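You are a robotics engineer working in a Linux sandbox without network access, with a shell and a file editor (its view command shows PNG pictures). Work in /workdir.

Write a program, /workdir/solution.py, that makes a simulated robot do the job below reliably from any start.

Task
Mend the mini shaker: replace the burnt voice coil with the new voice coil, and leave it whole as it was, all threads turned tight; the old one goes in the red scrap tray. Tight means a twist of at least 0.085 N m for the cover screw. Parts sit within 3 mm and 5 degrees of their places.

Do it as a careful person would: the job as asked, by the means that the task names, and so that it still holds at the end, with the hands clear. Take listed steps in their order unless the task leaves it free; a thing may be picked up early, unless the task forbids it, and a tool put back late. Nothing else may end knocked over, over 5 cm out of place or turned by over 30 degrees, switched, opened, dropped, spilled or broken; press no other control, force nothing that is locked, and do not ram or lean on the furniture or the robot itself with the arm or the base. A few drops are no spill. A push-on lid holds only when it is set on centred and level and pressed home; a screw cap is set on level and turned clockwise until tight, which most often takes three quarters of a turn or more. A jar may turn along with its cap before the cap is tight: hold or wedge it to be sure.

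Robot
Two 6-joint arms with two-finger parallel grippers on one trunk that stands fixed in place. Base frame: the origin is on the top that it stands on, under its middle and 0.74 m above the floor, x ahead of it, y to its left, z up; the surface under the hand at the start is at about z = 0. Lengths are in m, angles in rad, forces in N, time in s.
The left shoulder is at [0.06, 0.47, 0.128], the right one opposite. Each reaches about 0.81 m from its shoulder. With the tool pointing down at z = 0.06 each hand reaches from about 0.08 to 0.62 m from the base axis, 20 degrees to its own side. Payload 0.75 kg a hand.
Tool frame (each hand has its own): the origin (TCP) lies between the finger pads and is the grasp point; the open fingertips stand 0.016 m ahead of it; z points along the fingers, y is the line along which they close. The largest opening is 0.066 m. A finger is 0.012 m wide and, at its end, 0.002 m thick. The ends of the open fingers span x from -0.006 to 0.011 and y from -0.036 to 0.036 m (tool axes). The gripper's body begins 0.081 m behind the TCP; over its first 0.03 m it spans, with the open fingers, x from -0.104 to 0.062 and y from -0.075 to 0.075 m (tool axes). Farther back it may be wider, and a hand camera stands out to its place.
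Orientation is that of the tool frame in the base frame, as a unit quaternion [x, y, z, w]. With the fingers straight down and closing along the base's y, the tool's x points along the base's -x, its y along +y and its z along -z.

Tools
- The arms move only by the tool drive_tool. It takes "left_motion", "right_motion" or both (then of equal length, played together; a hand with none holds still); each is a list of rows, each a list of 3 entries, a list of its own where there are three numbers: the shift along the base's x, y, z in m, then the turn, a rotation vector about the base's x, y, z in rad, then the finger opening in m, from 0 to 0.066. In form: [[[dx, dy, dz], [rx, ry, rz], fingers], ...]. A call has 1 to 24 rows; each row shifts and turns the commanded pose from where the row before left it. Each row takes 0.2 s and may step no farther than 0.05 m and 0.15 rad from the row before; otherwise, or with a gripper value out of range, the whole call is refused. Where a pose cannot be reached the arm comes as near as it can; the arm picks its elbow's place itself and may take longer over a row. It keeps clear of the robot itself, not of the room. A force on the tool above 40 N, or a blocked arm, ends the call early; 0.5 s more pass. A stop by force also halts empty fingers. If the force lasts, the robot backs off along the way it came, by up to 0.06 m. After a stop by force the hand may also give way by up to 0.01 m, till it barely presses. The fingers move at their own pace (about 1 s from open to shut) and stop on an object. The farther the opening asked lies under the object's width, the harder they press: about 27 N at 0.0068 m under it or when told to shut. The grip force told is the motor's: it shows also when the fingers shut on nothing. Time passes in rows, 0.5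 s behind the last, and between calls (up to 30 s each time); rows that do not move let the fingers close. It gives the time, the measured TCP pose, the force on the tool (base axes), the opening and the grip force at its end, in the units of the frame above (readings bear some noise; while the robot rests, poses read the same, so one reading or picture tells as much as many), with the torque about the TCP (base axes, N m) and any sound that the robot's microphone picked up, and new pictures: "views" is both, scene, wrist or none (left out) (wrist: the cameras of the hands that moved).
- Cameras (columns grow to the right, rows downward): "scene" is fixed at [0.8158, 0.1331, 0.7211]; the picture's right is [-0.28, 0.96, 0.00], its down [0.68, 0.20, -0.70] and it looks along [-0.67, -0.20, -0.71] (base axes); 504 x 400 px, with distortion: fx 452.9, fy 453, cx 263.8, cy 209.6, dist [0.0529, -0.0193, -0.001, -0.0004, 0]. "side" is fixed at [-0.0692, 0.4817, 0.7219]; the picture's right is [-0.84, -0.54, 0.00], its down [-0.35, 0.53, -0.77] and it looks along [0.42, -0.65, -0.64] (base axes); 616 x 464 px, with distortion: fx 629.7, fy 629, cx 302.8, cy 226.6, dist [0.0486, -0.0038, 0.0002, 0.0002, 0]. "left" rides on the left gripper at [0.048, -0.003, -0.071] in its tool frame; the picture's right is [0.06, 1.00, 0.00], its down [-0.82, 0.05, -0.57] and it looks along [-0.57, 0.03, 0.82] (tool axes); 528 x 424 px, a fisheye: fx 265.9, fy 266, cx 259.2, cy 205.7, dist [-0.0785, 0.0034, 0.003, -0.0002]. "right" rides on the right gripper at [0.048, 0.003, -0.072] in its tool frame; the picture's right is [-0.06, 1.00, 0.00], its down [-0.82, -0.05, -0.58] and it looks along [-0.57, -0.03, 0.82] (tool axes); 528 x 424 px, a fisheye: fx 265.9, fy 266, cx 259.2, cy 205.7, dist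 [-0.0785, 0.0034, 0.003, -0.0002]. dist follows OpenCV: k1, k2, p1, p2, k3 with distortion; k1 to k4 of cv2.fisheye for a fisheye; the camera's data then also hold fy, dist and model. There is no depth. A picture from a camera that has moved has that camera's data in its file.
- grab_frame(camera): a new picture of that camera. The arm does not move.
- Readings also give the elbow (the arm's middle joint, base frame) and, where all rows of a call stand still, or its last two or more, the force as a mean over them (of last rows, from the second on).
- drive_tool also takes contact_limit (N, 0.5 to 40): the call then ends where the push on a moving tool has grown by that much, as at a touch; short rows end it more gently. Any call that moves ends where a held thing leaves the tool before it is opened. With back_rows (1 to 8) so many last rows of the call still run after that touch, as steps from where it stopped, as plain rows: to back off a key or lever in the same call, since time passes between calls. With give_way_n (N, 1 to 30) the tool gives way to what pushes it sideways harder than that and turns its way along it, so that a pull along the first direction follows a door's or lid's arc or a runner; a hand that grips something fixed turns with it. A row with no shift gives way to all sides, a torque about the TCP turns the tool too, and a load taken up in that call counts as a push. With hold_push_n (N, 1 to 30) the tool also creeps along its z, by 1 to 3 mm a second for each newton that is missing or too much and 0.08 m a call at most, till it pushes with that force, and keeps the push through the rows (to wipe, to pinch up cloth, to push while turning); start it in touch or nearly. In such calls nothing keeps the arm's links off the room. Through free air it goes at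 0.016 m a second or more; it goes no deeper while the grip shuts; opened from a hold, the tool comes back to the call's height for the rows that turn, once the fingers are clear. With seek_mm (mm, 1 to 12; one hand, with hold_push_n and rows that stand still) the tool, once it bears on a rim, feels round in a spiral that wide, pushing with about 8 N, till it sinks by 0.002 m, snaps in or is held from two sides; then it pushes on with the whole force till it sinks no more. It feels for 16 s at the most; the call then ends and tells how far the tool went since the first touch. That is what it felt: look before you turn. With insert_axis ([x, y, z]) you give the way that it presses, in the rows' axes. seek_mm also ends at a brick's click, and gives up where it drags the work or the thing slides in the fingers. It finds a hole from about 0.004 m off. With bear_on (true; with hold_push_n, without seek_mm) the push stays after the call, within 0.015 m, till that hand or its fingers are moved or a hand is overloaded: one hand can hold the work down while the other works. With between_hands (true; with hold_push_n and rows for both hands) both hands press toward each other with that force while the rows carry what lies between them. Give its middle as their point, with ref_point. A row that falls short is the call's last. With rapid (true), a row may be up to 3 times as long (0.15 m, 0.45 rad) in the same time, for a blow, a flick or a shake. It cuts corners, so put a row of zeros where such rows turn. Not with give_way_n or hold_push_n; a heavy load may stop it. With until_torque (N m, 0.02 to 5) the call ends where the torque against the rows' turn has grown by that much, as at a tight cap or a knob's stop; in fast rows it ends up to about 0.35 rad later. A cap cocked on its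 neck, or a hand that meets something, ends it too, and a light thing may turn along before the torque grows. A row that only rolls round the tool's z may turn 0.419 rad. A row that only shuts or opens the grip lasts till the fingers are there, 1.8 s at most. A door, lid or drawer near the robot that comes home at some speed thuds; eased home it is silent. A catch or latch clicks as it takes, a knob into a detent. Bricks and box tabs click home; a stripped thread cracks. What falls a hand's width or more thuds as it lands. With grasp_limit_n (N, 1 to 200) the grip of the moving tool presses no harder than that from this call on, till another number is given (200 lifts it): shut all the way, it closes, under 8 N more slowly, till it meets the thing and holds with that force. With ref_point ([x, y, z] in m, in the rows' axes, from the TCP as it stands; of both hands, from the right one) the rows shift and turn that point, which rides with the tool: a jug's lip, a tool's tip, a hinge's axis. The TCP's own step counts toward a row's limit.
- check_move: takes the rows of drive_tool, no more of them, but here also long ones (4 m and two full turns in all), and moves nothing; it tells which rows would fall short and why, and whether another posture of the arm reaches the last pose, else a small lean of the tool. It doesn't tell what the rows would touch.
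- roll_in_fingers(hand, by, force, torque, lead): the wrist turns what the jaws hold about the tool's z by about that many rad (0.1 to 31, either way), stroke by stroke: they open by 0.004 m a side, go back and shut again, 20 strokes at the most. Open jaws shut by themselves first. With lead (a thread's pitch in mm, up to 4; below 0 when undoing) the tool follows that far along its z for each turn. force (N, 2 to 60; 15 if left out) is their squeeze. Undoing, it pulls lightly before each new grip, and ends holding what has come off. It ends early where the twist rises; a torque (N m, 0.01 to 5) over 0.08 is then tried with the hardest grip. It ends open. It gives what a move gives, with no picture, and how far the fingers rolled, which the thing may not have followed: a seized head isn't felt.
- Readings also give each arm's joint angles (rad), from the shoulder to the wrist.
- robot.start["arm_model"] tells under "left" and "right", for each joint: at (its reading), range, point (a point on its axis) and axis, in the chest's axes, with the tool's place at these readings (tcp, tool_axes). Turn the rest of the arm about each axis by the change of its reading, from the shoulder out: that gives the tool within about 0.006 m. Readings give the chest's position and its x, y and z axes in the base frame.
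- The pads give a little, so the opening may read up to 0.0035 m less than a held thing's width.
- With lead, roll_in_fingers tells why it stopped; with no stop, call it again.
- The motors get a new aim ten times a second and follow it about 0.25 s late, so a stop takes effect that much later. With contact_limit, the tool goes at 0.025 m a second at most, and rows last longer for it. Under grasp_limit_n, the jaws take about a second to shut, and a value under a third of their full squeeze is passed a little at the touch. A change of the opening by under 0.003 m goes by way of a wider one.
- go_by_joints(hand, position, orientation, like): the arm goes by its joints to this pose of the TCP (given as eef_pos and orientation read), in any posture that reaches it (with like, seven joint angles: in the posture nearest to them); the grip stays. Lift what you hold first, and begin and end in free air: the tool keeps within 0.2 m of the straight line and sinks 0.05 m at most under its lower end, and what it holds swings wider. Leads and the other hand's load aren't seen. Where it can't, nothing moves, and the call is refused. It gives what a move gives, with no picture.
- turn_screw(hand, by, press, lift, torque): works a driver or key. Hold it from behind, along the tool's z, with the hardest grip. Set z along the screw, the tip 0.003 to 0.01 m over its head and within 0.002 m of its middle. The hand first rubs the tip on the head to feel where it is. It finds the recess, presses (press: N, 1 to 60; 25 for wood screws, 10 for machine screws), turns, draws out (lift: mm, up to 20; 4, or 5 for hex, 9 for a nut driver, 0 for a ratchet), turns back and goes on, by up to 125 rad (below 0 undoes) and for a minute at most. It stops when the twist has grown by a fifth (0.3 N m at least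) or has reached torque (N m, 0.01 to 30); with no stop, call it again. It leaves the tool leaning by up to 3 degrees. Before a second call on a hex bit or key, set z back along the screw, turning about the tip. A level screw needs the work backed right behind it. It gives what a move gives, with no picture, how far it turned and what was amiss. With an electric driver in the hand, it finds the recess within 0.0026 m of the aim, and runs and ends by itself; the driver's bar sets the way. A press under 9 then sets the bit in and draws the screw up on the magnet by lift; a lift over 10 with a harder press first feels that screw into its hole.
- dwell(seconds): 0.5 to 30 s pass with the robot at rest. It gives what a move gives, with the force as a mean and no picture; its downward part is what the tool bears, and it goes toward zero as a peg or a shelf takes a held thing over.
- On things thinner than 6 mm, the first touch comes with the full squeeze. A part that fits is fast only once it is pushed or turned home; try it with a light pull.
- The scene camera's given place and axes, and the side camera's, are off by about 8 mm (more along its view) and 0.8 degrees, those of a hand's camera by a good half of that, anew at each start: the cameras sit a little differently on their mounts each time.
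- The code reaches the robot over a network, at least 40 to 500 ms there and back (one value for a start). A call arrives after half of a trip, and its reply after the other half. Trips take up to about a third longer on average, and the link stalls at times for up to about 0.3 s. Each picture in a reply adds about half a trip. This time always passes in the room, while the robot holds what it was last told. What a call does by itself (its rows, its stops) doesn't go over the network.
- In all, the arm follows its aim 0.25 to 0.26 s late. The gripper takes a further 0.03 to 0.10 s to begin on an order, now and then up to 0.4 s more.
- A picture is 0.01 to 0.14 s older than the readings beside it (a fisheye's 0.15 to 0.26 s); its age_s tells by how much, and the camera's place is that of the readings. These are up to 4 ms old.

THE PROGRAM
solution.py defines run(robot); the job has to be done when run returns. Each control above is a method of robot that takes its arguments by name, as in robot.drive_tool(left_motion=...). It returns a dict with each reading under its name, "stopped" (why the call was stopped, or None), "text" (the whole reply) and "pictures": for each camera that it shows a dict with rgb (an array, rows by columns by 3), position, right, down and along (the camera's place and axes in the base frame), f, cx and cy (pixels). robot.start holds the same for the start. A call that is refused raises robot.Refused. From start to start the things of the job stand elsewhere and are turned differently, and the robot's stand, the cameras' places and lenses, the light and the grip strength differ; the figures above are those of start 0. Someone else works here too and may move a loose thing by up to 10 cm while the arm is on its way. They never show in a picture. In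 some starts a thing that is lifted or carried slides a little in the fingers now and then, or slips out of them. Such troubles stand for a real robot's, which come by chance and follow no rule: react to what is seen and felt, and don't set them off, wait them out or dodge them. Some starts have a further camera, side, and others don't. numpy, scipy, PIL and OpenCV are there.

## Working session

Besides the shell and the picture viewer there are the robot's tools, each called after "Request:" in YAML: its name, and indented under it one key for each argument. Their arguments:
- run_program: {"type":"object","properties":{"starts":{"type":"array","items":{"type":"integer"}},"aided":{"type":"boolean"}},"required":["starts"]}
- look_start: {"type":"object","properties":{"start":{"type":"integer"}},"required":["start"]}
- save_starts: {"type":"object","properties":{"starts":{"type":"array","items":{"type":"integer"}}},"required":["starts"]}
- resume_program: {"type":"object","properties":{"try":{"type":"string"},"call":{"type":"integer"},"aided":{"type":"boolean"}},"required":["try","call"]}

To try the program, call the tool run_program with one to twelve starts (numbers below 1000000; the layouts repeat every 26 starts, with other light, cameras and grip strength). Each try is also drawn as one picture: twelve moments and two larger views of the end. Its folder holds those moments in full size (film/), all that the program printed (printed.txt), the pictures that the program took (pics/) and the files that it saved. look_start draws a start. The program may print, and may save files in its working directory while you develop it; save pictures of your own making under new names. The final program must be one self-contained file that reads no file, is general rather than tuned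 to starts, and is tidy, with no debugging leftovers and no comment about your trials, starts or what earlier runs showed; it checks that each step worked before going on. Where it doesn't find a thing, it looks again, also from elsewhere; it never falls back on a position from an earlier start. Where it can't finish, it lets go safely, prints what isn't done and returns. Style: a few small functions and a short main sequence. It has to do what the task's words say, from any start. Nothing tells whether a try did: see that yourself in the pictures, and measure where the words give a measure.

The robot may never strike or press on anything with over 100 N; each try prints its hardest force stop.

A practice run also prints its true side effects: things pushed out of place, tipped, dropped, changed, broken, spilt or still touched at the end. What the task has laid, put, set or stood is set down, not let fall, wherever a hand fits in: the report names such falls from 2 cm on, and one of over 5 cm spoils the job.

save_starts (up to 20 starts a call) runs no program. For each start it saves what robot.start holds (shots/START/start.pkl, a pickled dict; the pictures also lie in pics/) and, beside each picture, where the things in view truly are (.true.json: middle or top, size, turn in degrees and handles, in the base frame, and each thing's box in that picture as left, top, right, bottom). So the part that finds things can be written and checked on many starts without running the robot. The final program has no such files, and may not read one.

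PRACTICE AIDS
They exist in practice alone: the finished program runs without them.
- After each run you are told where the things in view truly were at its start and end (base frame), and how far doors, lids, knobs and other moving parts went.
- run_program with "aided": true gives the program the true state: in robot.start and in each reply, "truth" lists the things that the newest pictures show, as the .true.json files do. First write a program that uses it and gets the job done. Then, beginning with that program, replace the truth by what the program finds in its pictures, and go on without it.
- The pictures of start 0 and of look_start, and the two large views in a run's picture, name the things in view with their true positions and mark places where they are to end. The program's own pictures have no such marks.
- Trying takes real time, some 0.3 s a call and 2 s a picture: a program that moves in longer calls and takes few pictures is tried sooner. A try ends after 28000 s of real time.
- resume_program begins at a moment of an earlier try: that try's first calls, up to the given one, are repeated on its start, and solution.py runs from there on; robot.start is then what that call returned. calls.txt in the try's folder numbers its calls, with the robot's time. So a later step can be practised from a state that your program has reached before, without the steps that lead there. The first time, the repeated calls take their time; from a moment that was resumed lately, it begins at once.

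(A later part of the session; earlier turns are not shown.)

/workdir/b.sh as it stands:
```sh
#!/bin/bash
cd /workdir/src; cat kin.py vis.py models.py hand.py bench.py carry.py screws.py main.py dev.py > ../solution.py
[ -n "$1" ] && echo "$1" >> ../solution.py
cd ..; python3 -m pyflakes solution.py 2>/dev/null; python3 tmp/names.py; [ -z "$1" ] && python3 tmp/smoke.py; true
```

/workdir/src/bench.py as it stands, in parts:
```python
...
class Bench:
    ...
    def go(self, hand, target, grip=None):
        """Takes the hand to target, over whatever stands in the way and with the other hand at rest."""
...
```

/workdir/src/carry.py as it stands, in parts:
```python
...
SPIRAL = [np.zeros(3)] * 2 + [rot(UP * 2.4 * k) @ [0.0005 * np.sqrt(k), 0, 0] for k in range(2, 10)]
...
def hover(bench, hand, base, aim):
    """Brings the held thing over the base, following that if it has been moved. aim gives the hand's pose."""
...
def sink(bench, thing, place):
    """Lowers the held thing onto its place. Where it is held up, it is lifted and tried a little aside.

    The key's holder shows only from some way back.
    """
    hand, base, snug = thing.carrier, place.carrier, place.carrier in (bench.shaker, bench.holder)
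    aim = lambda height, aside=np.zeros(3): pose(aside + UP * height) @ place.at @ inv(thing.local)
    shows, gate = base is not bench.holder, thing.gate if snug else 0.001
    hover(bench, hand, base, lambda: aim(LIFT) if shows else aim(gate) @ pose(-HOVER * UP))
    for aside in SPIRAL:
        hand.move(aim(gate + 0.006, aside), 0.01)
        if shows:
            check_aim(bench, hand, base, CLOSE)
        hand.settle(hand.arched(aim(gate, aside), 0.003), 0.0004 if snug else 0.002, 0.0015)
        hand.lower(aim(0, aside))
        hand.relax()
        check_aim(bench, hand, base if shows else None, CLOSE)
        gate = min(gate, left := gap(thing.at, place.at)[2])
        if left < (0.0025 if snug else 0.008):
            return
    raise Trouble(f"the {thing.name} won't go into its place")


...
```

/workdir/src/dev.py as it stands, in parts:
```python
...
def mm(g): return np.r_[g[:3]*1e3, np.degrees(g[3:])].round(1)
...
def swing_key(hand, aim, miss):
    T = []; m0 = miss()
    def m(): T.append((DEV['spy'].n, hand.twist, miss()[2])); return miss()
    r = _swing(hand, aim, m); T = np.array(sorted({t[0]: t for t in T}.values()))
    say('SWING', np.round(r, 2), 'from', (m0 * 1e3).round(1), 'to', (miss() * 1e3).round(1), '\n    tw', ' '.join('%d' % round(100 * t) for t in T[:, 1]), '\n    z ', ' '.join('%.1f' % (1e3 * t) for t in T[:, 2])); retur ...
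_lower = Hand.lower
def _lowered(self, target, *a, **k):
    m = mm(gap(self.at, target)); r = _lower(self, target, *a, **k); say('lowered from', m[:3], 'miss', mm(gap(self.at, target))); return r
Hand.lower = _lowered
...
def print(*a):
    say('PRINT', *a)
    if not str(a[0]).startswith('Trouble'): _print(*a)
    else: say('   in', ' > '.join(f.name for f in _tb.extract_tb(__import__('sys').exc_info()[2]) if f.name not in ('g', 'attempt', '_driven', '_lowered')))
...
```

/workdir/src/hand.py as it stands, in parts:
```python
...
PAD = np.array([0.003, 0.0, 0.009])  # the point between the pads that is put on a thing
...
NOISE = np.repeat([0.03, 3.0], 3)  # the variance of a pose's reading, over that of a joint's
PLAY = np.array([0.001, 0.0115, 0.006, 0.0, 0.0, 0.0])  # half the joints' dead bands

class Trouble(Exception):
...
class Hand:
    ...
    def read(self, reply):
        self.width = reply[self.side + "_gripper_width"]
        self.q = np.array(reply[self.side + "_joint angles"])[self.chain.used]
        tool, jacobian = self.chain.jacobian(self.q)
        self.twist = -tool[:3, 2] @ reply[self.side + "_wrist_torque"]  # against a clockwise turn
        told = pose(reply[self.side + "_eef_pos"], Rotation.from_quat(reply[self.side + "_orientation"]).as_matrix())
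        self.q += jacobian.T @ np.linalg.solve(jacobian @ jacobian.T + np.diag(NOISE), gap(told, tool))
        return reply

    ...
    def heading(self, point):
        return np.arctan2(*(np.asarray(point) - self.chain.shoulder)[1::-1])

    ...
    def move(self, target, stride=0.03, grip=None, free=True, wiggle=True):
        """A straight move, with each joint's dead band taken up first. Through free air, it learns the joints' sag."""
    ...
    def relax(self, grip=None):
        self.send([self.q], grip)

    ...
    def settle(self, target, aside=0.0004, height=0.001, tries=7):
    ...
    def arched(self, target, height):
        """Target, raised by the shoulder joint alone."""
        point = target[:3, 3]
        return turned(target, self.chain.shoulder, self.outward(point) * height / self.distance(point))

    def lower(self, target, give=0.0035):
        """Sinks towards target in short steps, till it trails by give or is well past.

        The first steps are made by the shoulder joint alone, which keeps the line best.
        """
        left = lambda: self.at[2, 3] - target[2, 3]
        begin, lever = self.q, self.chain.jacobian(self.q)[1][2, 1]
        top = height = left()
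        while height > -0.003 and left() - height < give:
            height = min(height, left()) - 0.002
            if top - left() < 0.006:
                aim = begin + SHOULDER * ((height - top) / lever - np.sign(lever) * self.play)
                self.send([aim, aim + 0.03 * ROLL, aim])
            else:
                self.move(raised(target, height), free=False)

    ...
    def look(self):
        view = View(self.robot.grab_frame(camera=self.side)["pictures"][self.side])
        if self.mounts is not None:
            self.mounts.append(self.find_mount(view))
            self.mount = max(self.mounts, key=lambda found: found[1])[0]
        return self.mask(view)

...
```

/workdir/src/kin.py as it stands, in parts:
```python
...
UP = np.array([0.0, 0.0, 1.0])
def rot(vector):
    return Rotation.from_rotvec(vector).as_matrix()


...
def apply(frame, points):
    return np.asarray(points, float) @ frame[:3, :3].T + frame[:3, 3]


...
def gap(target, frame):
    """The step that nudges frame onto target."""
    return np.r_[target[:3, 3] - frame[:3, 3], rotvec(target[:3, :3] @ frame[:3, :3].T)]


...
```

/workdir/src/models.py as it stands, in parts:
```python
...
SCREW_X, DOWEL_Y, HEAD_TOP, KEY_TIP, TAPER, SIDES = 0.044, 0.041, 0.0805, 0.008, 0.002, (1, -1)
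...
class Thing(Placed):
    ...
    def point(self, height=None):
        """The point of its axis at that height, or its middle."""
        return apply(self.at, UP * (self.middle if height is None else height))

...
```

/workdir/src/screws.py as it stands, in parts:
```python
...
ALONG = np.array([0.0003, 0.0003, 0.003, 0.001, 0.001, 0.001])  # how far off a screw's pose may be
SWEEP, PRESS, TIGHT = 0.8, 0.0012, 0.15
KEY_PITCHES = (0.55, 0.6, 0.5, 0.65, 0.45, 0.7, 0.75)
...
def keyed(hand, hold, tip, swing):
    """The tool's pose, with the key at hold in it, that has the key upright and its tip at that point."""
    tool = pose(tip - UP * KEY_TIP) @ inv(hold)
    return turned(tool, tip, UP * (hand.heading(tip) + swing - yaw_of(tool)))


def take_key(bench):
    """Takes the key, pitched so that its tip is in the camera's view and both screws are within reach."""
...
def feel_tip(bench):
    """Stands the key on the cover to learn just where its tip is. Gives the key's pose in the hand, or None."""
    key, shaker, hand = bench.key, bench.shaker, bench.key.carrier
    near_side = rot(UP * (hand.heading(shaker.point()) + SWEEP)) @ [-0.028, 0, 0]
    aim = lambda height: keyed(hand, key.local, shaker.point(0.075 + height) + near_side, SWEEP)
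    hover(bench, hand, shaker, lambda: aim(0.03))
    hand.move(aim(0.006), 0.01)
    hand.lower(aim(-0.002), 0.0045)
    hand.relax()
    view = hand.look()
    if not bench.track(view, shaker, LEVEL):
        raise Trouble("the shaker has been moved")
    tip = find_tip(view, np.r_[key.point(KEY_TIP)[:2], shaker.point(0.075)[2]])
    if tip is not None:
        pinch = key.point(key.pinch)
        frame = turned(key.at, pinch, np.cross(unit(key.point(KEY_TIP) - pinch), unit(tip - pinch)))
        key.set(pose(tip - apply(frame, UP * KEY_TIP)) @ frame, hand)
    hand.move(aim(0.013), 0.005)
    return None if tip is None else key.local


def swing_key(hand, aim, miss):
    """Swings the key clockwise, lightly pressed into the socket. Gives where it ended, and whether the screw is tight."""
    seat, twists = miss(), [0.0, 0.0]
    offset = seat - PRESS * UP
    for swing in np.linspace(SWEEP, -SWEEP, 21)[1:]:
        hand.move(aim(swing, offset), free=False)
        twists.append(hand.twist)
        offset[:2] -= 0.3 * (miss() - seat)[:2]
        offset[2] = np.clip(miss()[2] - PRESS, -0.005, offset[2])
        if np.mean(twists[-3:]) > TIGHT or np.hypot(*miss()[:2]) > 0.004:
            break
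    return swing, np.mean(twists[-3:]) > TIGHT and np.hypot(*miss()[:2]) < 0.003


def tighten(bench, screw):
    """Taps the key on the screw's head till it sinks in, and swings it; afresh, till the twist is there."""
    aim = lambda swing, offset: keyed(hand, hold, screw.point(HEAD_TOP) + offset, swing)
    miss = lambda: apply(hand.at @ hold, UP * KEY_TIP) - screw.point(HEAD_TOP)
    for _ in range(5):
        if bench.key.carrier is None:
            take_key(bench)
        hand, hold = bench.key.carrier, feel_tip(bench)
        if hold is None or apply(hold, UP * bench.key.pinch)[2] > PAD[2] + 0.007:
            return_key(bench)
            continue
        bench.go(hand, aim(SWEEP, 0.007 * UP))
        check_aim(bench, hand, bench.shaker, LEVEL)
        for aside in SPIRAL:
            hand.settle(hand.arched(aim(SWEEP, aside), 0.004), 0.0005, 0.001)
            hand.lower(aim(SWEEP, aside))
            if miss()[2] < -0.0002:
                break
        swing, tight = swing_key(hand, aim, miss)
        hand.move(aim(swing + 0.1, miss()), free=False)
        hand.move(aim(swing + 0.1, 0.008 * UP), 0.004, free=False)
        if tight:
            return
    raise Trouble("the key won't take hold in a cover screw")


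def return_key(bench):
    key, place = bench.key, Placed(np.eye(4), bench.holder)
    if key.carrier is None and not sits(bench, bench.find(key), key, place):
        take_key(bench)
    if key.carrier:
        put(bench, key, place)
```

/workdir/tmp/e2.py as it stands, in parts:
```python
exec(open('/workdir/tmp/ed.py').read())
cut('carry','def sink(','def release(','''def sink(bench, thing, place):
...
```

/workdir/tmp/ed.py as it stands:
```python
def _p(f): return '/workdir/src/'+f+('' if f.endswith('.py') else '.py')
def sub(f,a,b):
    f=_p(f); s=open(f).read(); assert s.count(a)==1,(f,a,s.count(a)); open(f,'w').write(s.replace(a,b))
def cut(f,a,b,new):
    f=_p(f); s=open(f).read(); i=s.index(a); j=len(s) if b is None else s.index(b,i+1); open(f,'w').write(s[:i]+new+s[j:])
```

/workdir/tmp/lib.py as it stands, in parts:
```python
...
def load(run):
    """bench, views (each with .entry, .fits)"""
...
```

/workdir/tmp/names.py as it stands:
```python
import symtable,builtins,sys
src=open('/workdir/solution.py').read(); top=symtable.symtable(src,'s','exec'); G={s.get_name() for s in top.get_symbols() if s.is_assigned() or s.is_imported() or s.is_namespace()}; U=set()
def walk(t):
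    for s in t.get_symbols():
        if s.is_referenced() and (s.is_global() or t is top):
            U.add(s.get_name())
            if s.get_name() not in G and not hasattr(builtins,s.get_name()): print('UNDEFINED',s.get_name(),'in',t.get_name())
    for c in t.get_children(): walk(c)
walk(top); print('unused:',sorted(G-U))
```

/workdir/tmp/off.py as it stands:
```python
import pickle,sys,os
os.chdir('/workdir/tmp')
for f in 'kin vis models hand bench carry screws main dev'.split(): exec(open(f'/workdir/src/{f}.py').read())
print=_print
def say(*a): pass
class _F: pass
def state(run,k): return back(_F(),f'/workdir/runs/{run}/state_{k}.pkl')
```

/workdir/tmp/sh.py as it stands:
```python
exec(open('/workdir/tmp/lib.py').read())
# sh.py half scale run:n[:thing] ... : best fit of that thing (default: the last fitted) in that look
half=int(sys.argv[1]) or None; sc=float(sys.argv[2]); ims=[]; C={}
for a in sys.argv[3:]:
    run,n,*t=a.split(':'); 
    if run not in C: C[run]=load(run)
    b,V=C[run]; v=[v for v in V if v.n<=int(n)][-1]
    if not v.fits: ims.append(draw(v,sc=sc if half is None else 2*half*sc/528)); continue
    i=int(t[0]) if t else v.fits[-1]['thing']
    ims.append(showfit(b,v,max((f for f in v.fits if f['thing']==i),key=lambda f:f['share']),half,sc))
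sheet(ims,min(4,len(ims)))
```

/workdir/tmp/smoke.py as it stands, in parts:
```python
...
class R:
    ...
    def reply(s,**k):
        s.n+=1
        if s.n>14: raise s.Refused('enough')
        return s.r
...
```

```bash
cd /workdir && cat > tmp/sw.py <<'EOF'
import pickle,sys,glob,numpy as np
for run in sys.argv[1:]:
    run,*k=run.split(':')
    L=[e for e in pickle.load(open(f'/workdir/runs/{run}/log.pkl','rb')) if 'who' in e]; print(run)
    G=[];cur=None
    for e in L:
        if 'swing_key' in e['who']:
            if cur is None: cur=[prev]; G.append(cur)
            cur.append(e)
        else: cur=None
        prev=e
    for j,cur in enumerate(G):
        if k and str(j) not in k: continue
        f=lambda name,v,fm='%4d':print('  %3s'%name,''.join(fm%x for x in v))
        z=np.array([c['at'][2,3] for c in cur])*1e3
        f('z',np.round((z-z[0])*10)); f('Fz',[round(c['reply']['right_contact_force'][2]) for c in cur]); f('s2',[1e3*c['slack'][1] for c in cur]); f('s3',[1e3*c['slack'][2] for c in cur])
        f('dq2',np.r_[0,np.diff([1e3*c['q'][1] for c in cur])]); f('dq3',np.r_[0,np.diff([1e3*c['q'][2] for c in cur])]); print()
EOF
python3 tmp/sw.py 045_start76:0 045_start64:1:3 045_start66:0 045_start67:1 045_start68:1
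```

```text
045_start76
    z    0  16   0  18  22  17  14  28  34  23  24  16   1   0   0  -9  -9 -19 -23 -25 -28
   Fz    0   1   1  -1   1   1  -3   1   1   4  -2   0  -3  -4  -1   0  -4  -4  -3  -4  -2
   s2   18 -11 -12 -10 -12 -12 -10  -5  -4  16 -10  17  15  19  20  18  19  17  20  21  21
   s3    0   6   2   5   8   8   4  -1   0   7   6   4  -4  -8  -9  -9  -5  -6 -10 -10 -10
  dq2    0 -43 -36 -34 -26 -24 -21 -19 -11   0  -3   0   8   5  15  21  22  28  29  34  41
  dq3    0  68  68  51  41  40  35  28  15   1   6   0  -7 -10 -24 -31 -38 -44 -46 -59 -69

045_start64
    z    0   5   2   5  11  15  15  10  16  15  13  15  15  11  13  15  13  14   2   4  12
   Fz    0   1   1   1  -3   2   2   1   0   0   7   2   0  -1  -1   0   0   1  -2  -2   0
   s2   15 -10 -10  -8  -8  -5  -6  -7  -6   0  14  14  15  17  19  18  16  17  14  16  18
   s3    3   5   5   2   4   1   2   2   2   1   4   5  -2  -5  -7  -4  -2  -2  -2  -5  -5
  dq2    0 -27 -23 -23 -18 -19 -11  -9  -9  -5   0   0   0   4   8  14  17  17  23  20  22
  dq3    0  42  37  35  26  27  17  15  12   8   0   0   0  -6 -13 -23 -24 -26 -31 -30 -38

    z    0   7  13  14  15   9   8   2   4   2   0  -1   2   3  -1   4   1   1   0   0   5
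   Fz    1   0   0   1  -3   1   1   0   0   8   7   4  -3  -2  -2  -3   0  -2  -3  -3  -3
   s2   15  -6  -5  -6  -6  -6  -7  -7  -6  12  10  11  12  11  11  12  10  11  12  11  11
   s3    1   6   6   7   8   7  10   6   7  11  12  10  -3  -3  -2  -3  -1  -3  -2  -2   0
  dq2    0 -32 -21 -19 -17 -14 -10 -10  -6   0   0   0   4   8  11  12  18  17  19  23  23
  dq3    0  43  26  23  21  19  11  14   7   0   0   0  -6  -9 -13 -16 -22 -21 -25 -29 -33

045_start66
    z    0  10  14   0   6  13   2   6  18  35   1  -1   1   2   3   0 -12 -22 -20 -19 -19
   Fz    0   3   1  -2  -3  -1   0  -1   0  -1  -2   1   3   1   0   2   2  -2  -2  -1   6
   s2  -13 -16 -14 -16 -11 -10 -12 -13 -12  -9  18  19  19  20  21  22  18  18  22  21  22
   s3    2   4   3   3  -3  -3  -4   0   2   0  -2  -6  -5  -6  -6  -8  -5  -4  -8  -7  -8
  dq2    0 -33 -36 -28 -28 -20 -14 -10  -9  -7   1   1   7  10  13  18  25  26  26  34  38
  dq3    0  55  61  50  46  31  26  16  10   9   6  -1 -12 -16 -22 -28 -39 -40 -43 -58 -65

045_start67
    z    0   2   2   2   2   9   3   8   8 -10 -24 -26 -26 -26 -27 -25
   Fz    4  -1   0  -1   1   0   0  -2   1   3   3   6  -2  -1  -2  -3
   s2   14  -6  -6  -7  -6  -7  -6  -4  -3   9   9  11  12  13  13  13
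   s3    4   7   6   7   7   9   6   4   4   5   5   5  -4  -7  -6  -6
  dq2    0 -26 -21 -18 -17 -14 -14 -12  -7   0   0   0   3   5  10  12
  dq3    0  28  24  19  18  13  17  11   8   3   3   1  -3  -4 -10 -12

045_start68
    z    0   3   2   3   0   0   0  -1  -3   0  -2  -5  -5  -6  -5  -8 -19 -23 -18 -20 -18
   Fz    1   2   1  -1   3   1   0   9   0  -2   7  -2  -1  -1  -2   0  -2  -2  -3  -2   1
   s2   20  -2  -3   0  -2  -2  -1  17  -2  16  17  15  16  14  15  13  15  16  15  13  11
   s3   -1   0   4   0   1   1   1   7   1 -10   8 -10 -10  -6  -8  -7 -11 -11  -6  -3   0
  dq2    0 -43 -20 -22 -15 -15 -13  -4 -14   1  -3   0   2   8   8  13  13  17  21  24  26
  dq3    0  60  27  32  21  21  17   7  19  -2   7  -1  -3 -12 -10 -18 -15 -22 -33 -35 -39
```

```bash
cd /workdir && cat > tmp/e3.py <<'EOF'
exec(open('/workdir/tmp/ed.py').read())
sub('hand','''        self.twist = -tool''','''        self.push = reply[self.side + "_contact_force"][2]  # upward
        self.twist = -tool''')
sub('hand','''PLAY = np.array(''','''TOUCH = 6.0  # a push that the joints' friction alone seldom shows
PLAY = np.array(''')
sub('hand','''    def lower(self, target, give=0.0035):
        """Sinks towards target in short steps, till it trails by give or is well past.
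''','''    def lower(self, target):
        """Sinks towards target in short steps, till it is held up or is well past.
''')
sub('hand','''        while height > -0.003 and left() - height < give:''','''        while left() > -0.002 and left() - height < (0.0015 if self.push > TOUCH else 0.009):''')
sub('screws','SWEEP, PRESS, TIGHT = 0.8, 0.0012, 0.15','SWEEP, PRESS, TIGHT = 0.8, 4.0, 0.15')
cut('screws','    near_side = rot(','    hand.relax()\n    view = hand.look()','''    axes = rot(UP * (hand.heading(shaker.point()) + SWEEP))
    aim = lambda height, aside=0.0: keyed(hand, key.local, shaker.point(0.075 + height) + axes @ [-0.028, aside, 0], SWEEP)
    hover(bench, hand, shaker, lambda: aim(0.03, 0.07))
    hand.move(aim(0.03))
    hand.move(aim(0.006), 0.01)
    hand.lower(aim(-0.004))
''')
cut('screws','    seat, twists = miss()','        if np.mean(twists[-3:]) > TIGHT or','''    seat, twists, lead = miss(), [0.0, 0.0], 0.002
    offset = seat - lead * UP
    for swing in np.linspace(SWEEP, -SWEEP, 21)[1:]:
        hand.move(aim(swing, offset), free=False)
        twists.append(hand.twist)
        seat[2], lead = min(seat[2], miss()[2]), np.clip(lead + 0.0002 * (PRESS - hand.push), 0.001, 0.004)
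        offset = np.r_[(offset - 0.3 * (miss() - seat))[:2], max(seat[2] - lead, -0.007)]
''')
cut('screws','def tighten(','def return_key(','''def tap_key(hand, aim, miss):
    """Taps the key on the screw's head, here and there. Gives whether its tip has sunk into the socket."""
    for aside in SPIRAL:
        hand.settle(hand.arched(aim(SWEEP, aside), 0.004), 0.0005, 0.001)
        hand.lower(aim(SWEEP, aside))
        if miss()[2] < -0.0002:
            return True
    return False


def tighten(bench, screw):
    """Sets the key into the screw and swings it; afresh, till the twist is there."""
    key = bench.key
    aim = lambda swing, offset: keyed(hand, key.local, screw.point(HEAD_TOP) + offset, swing)
    miss = lambda: key.point(KEY_TIP) - screw.point(HEAD_TOP)
    for _ in range(5):
        if key.carrier is None:
            take_key(bench)
        hand = key.carrier
        if not feel_tip(bench) or apply(key.local, UP * key.pinch)[2] > PAD[2] + 0.007:
            return_key(bench)
            continue
        bench.go(hand, aim(SWEEP, 0.007 * UP))
        swing, tight = swing_key(hand, aim, miss) if tap_key(hand, aim, miss) else (SWEEP, False)
        hand.move(aim(swing + 0.1, miss()), free=False)
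        hand.move(aim(swing + 0.1, 0.008 * UP), 0.004, free=False)
        if tight:
            return
    raise Trouble("the key won't take hold in a cover screw")


''')
sub('screws','''    return None if tip is None else key.local
''','''    return tip is not None
''')
sub('screws','''to learn just where its tip is. Gives the key's pose in the hand, or None."""''','''to learn just where its tip is. Gives whether that has shown.

    First it is held beside the shaker, where its shaft doesn't mirror the white cover.
    """''')
sub('dev','''T.append((DEV['spy'].n, hand.twist, miss()[2]))''','''T.append((DEV['spy'].n, hand.twist, miss()[2], hand.push))''')
sub('dev',"""for t in T[:, 2])); return r""","""for t in T[:, 2]), '\\n    F ', ' '.join('%d' % round(t) for t in T[:, 3])); return r""")
sub('dev',"""'miss', mm(gap(self.at, target)))""","""'miss', mm(gap(self.at, target))[:3], 'F %d' % self.push)""")
EOF
python3 tmp/e3.py; ./b.sh | head -1; grep -h "fit cover screw" runs/045_*/say.txt | python3 -c "
import sys,re,collections,numpy as np
d=collections.defaultdict(list); k=0; last=None
R=[]
for l in sys.stdin:
    n=l.split()[0]; s=float(l.split()[5])
    if n!=last: R.append(s); last=n
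    else: R[-1]=max(R[-1],s)
print(len(R),np.histogram(R,np.arange(0,1.05,.1))[0])"; python3 tmp/sh.py 40 4 045_start68:80:8 045_start68:636:8 045_start69:70:8 045_start74:500:8
```

```text
unused: ['DOWEL_Y', 'last', 'omit', 'resume', 'truth']
423 [  1   1   6   1   0   2  14  38 175 185]Exception ignored on flushing sys.stdout:
BrokenPipeError: [Errno 32] Broken pipe
```

View /workdir/tmp/m.png

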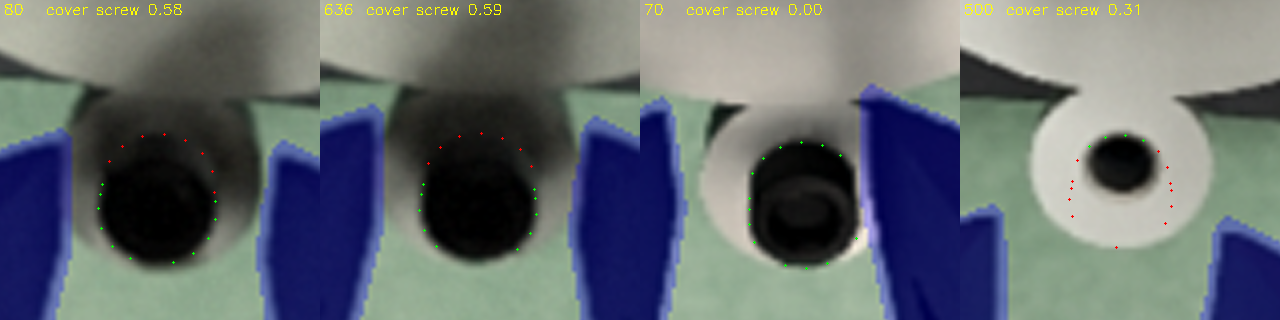

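```bash
cd /workdir && sed -n '1,/^class Slab/p' src/vis.py; sed -n '60,80p' src/kin.py; python3 -c "
exec(open('/workdir/tmp/off.py').read())
b=state('045_start74',10); print(b.right.chain.limits.T, b.right.wrist)"; python3 - <<'EOF'
import json,glob
for r in ('041_start53',):
    print(open(f'/workdir/runs/{r}/say.txt').read().split('STEP 9')[1][:900])
EOF
cd /workdir; python3 tmp/sh.py 0 1 041_start53:473 041_start53:475 041_start53:494 041_start53:514
```

```text
# ---------------------------------------------------------------- pictures

MAT = (0.55, 0.65, 0.55)  # every picture is scaled so that the bench mat has this colour
CONTRAST = np.array([[0.4, 0.4, 0.4], [-1.2, 2.4, -1.2], [0.8, 0.0, -0.8]])  # brightness, greenness, warmth


def mat_colour(rgb):
    lit = rgb[rgb[..., 1] > 0.2]
    green = lit[:, 1] / np.maximum(lit[:, ::2].max(1), 0.05)
    return np.median(lit[np.abs(green - np.percentile(green, 85)) < 0.04], axis=0)


class View:
    """One picture of a hand's fisheye camera; frame is the camera's pose in the base frame."""

    def __init__(self, picture):
        raw = np.asarray(picture["rgb"])[:, :, :3].astype(np.float32) / 255
        self.rgb = raw * (MAT / mat_colour(cv2.blur(raw, (5, 5))[::3, ::3])).astype(np.float32)
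        self.glare = (raw[..., 1] > 0.97) & (raw.min(2) > 0.8)
        axes = np.array([picture["right"], picture["down"], picture["along"]], float).T
        self.frame = pose(picture["position"], Rotation.from_matrix(axes).as_matrix())
        self.focal = np.array([picture["f"], picture.get("fy", picture["f"])])
        self.centre = np.array([picture["cx"], picture["cy"]])
        self.dist = np.array(picture.get("dist", np.zeros(4)), float)
        rows, columns = np.indices(self.glare.shape)
        self.hidden = np.hypot(columns - self.centre[0], rows - self.centre[1]) > 0.97 * self.focal[0]

    def bend(self, angle):
        return angle * (1 + sum(k * angle ** (2 * i + 2) for i, k in enumerate(self.dist)))

    def pixels(self, points):
        """Where points given in the camera's own axes show."""
        aside = np.maximum(np.hypot(points[..., 0], points[..., 1]), 1e-9)
        radius = self.bend(np.minimum(np.arctan2(aside, points[..., 2]), 1.6))
        return points[..., :2] * (radius / aside)[..., None] * self.focal + self.centre

    def project(self, points):
        return self.pixels(apply(inv(self.frame), points))

    def rays(self, pixels):
        """The directions of pixels in the camera's own axes."""
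        flat = (np.asarray(pixels, float) - self.centre) / self.focal
        radius = np.maximum(np.linalg.norm(flat, axis=-1), 1e-9)
        table = np.linspace(0, 1.6, 800)
        angle = np.interp(radius, self.bend(table), table)
        return np.concatenate([flat * (np.sin(angle) / radius)[..., None], np.cos(angle)[..., None]], -1)

    def on_level(self, pixels, height):
        """Where the rays of pixels meet the level plane at that height."""
        rays = self.rays(pixels) @ self.frame[:3, :3].T
        reach = (height - self.frame[2, 3]) / np.minimum(rays[..., 2], -0.02)
        return self.frame[:3, 3] + rays * reach[..., None]

    def sample(self, pixels, image=None):
        image = self.rgb if image is None else image
        flat = np.asarray(pixels, np.float32).reshape(-1, 2)
        planes = image.reshape(image.shape[:2] + (-1,))
        values = [ndimage.map_coordinates(planes[..., i], flat[:, ::-1].T, order=1, mode="nearest")
                  for i in range(planes.shape[2])]
        return np.stack(values, -1).reshape(np.shape(pixels)[:-1] + image.shape[2:])

    def shows(self, pixels):
        column, row = np.moveaxis(np.round(pixels).astype(int), -1, 0)
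        height, width = self.hidden.shape
        inside = (column > 0) & (column < width - 1) & (row > 0) & (row < height - 1)
        return inside & ~self.hidden[row.clip(0, height - 1), column.clip(0, width - 1)]


# ---------------------------------------------------------------- models and their fit to a picture


class Drum:
    """An upright cylinder of a model, with a bore if it is a ring; tones are (top, side, bore's wall)."""

    def __init__(self, x, y, radius, low, high, tones, bore=0.0):
        self.middle, self.radius, self.bore = np.array([x, y]), radius, bore
        self.low, self.high, self.tones = low, high, tones

    def span(self, eye, rays, radius):
        """Where rays enter and leave the endless cylinder of that radius."""
        start = eye[:2] - self.middle
        a = np.maximum((rays[:, :2] ** 2).sum(1), 1e-12)
        b = rays[:, :2] @ start
        square = b * b - a * (start @ start - radius ** 2)
        root = np.sqrt(np.maximum(square, 0))
        return np.where(square > 0, (-b - root) / a, np.inf), np.where(square > 0, (-b + root) / a, -np.inf)

    def hit(self, eye, rays):
        """The distance along each ray, and which of the tones it meets."""
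        levels = (np.array([[self.low], [self.high]]) - eye[2]) / np.where(rays[:, 2] == 0, 1e-9, rays[:, 2])
        enter, leave = self.span(eye, rays, self.radius)
        face = (enter > levels.min(0)).astype(int)
        enter, leave = np.maximum(enter, levels.min(0)), np.minimum(leave, levels.max(0))
        if self.bore:
            hole_in, hole_out = self.span(eye, rays, self.bore)
            through = (enter > hole_in) & (enter < hole_out)
            enter, face = np.where(through, hole_out, enter), np.where(through, 2, face)
        return np.where((enter < leave) & (enter > 0), enter, np.inf), face

    def edges(self, eye, spacing):
        """Points on the rims and outlines, and the direction of the edge at each."""
        points, along = [], []
        for radius in filter(None, (self.radius, self.bore)):
            angles = np.linspace(0, 2 * np.pi, int(np.clip(2 * np.pi * radius / spacing, 16, 100)), endpoint=False)
            out = np.c_[np.cos(angles), np.sin(angles), 0 * angles]
            for height in (self.low, self.high):
                points.append(np.r_[self.middle, height] + radius * out)
                along.append(np.cross(UP, out))
        towards = eye[:2] - self.middle
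        count = int((self.high - self.low) / spacing)
        if count and np.hypot(*towards) > 1.1 * self.radius:
            for sign in (-1, 1):
                angle = np.arctan2(towards[1], towards[0]) + sign * np.arccos(self.radius / np.hypot(*towards))
                foot = self.middle + self.radius * np.array([np.cos(angle), np.sin(angle)])
                points.append(np.c_[np.tile(foot, (count, 1)), np.linspace(self.low, self.high, count + 2)[1:-1]])
                along.append(np.tile(UP, (count, 1)))
        return np.vstack(points), np.vstack(along)


class Backdrop(Drum):
    """A drum that only lends its tone to the ground round a model."""

    def edges(self, eye, spacing):
        return np.zeros((2, 0, 3))


class Slab:
def hanging(position, yaw=0.0, pitch=0.0):
    """A tool pose with the fingers down; pitch swings the fingertips away from the camera's side."""
    return pose(position, rot(UP * yaw) @ rot([0, np.pi - pitch, 0]))


def yaw_of(frame):
    return np.arctan2(-frame[0, 1], frame[1, 1])


def wrap(angle, period=2 * np.pi):
    return (angle + period / 2) % period - period / 2


def unit(vector):
    return vector / np.maximum(np.linalg.norm(vector, axis=-1, keepdims=True), 1e-12)


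class Chain:
    """The kinematics of one arm, from the robot's own description of it."""

    def __init__(self, start, side):
[[-3.05 -1.82  0.03 -3.05 -1.83 -3.05]
 [ 3.05  1.22  3.11  3.05  2.2   3.05]] [-0.   0.  -0.2]
 bring
[450 670]   fit cover 0.87 at [ 159.1 -145.5   11.7] yaw 116 tilt 0.5 moved [-0.7 -0.  -0.2 -0.1  0.1  0. ]
[450 670] sits cover -> False
[450 670] plan cover -> ('right', array([ 1.24,  0.  , -0.19]))
[453 674]   fit shaker 0.92 at [313.1 -38.5  37.9] yaw 105 tilt 0.1 moved [-0.1  0.1  0.1 -0.   0.  -0.2]
[456 677]   fit cover 0.87 at [ 158.9 -145.5   12. ] yaw 116 tilt 0.3 moved [-0.2  0.   0.4  0.1  0.1  0.1]
[458 679]   fit cover 0.87 at [ 159.6 -145.6   11.6] yaw 116 tilt 0.4 moved [ 0.7 -0.2 -0.4 -0.1 -0.  -0.3]
[465 689]   fit cover 0.87 at [ 160.  -142.7   62.2] yaw 115 tilt 0.0 moved [ 0.1  0.3  0.3  0.4  0.1 -0.3]
[465 689] pick cover -> None
[466 691] SOUND ['heard: thud']
[467 692] STOPPED stopped in row 3 (right hand): the held thing left the tool; the commanded pose is now the measured one
[467 692] PRINT Trouble: the right hand was stopped in row 3 (right hand): the
```

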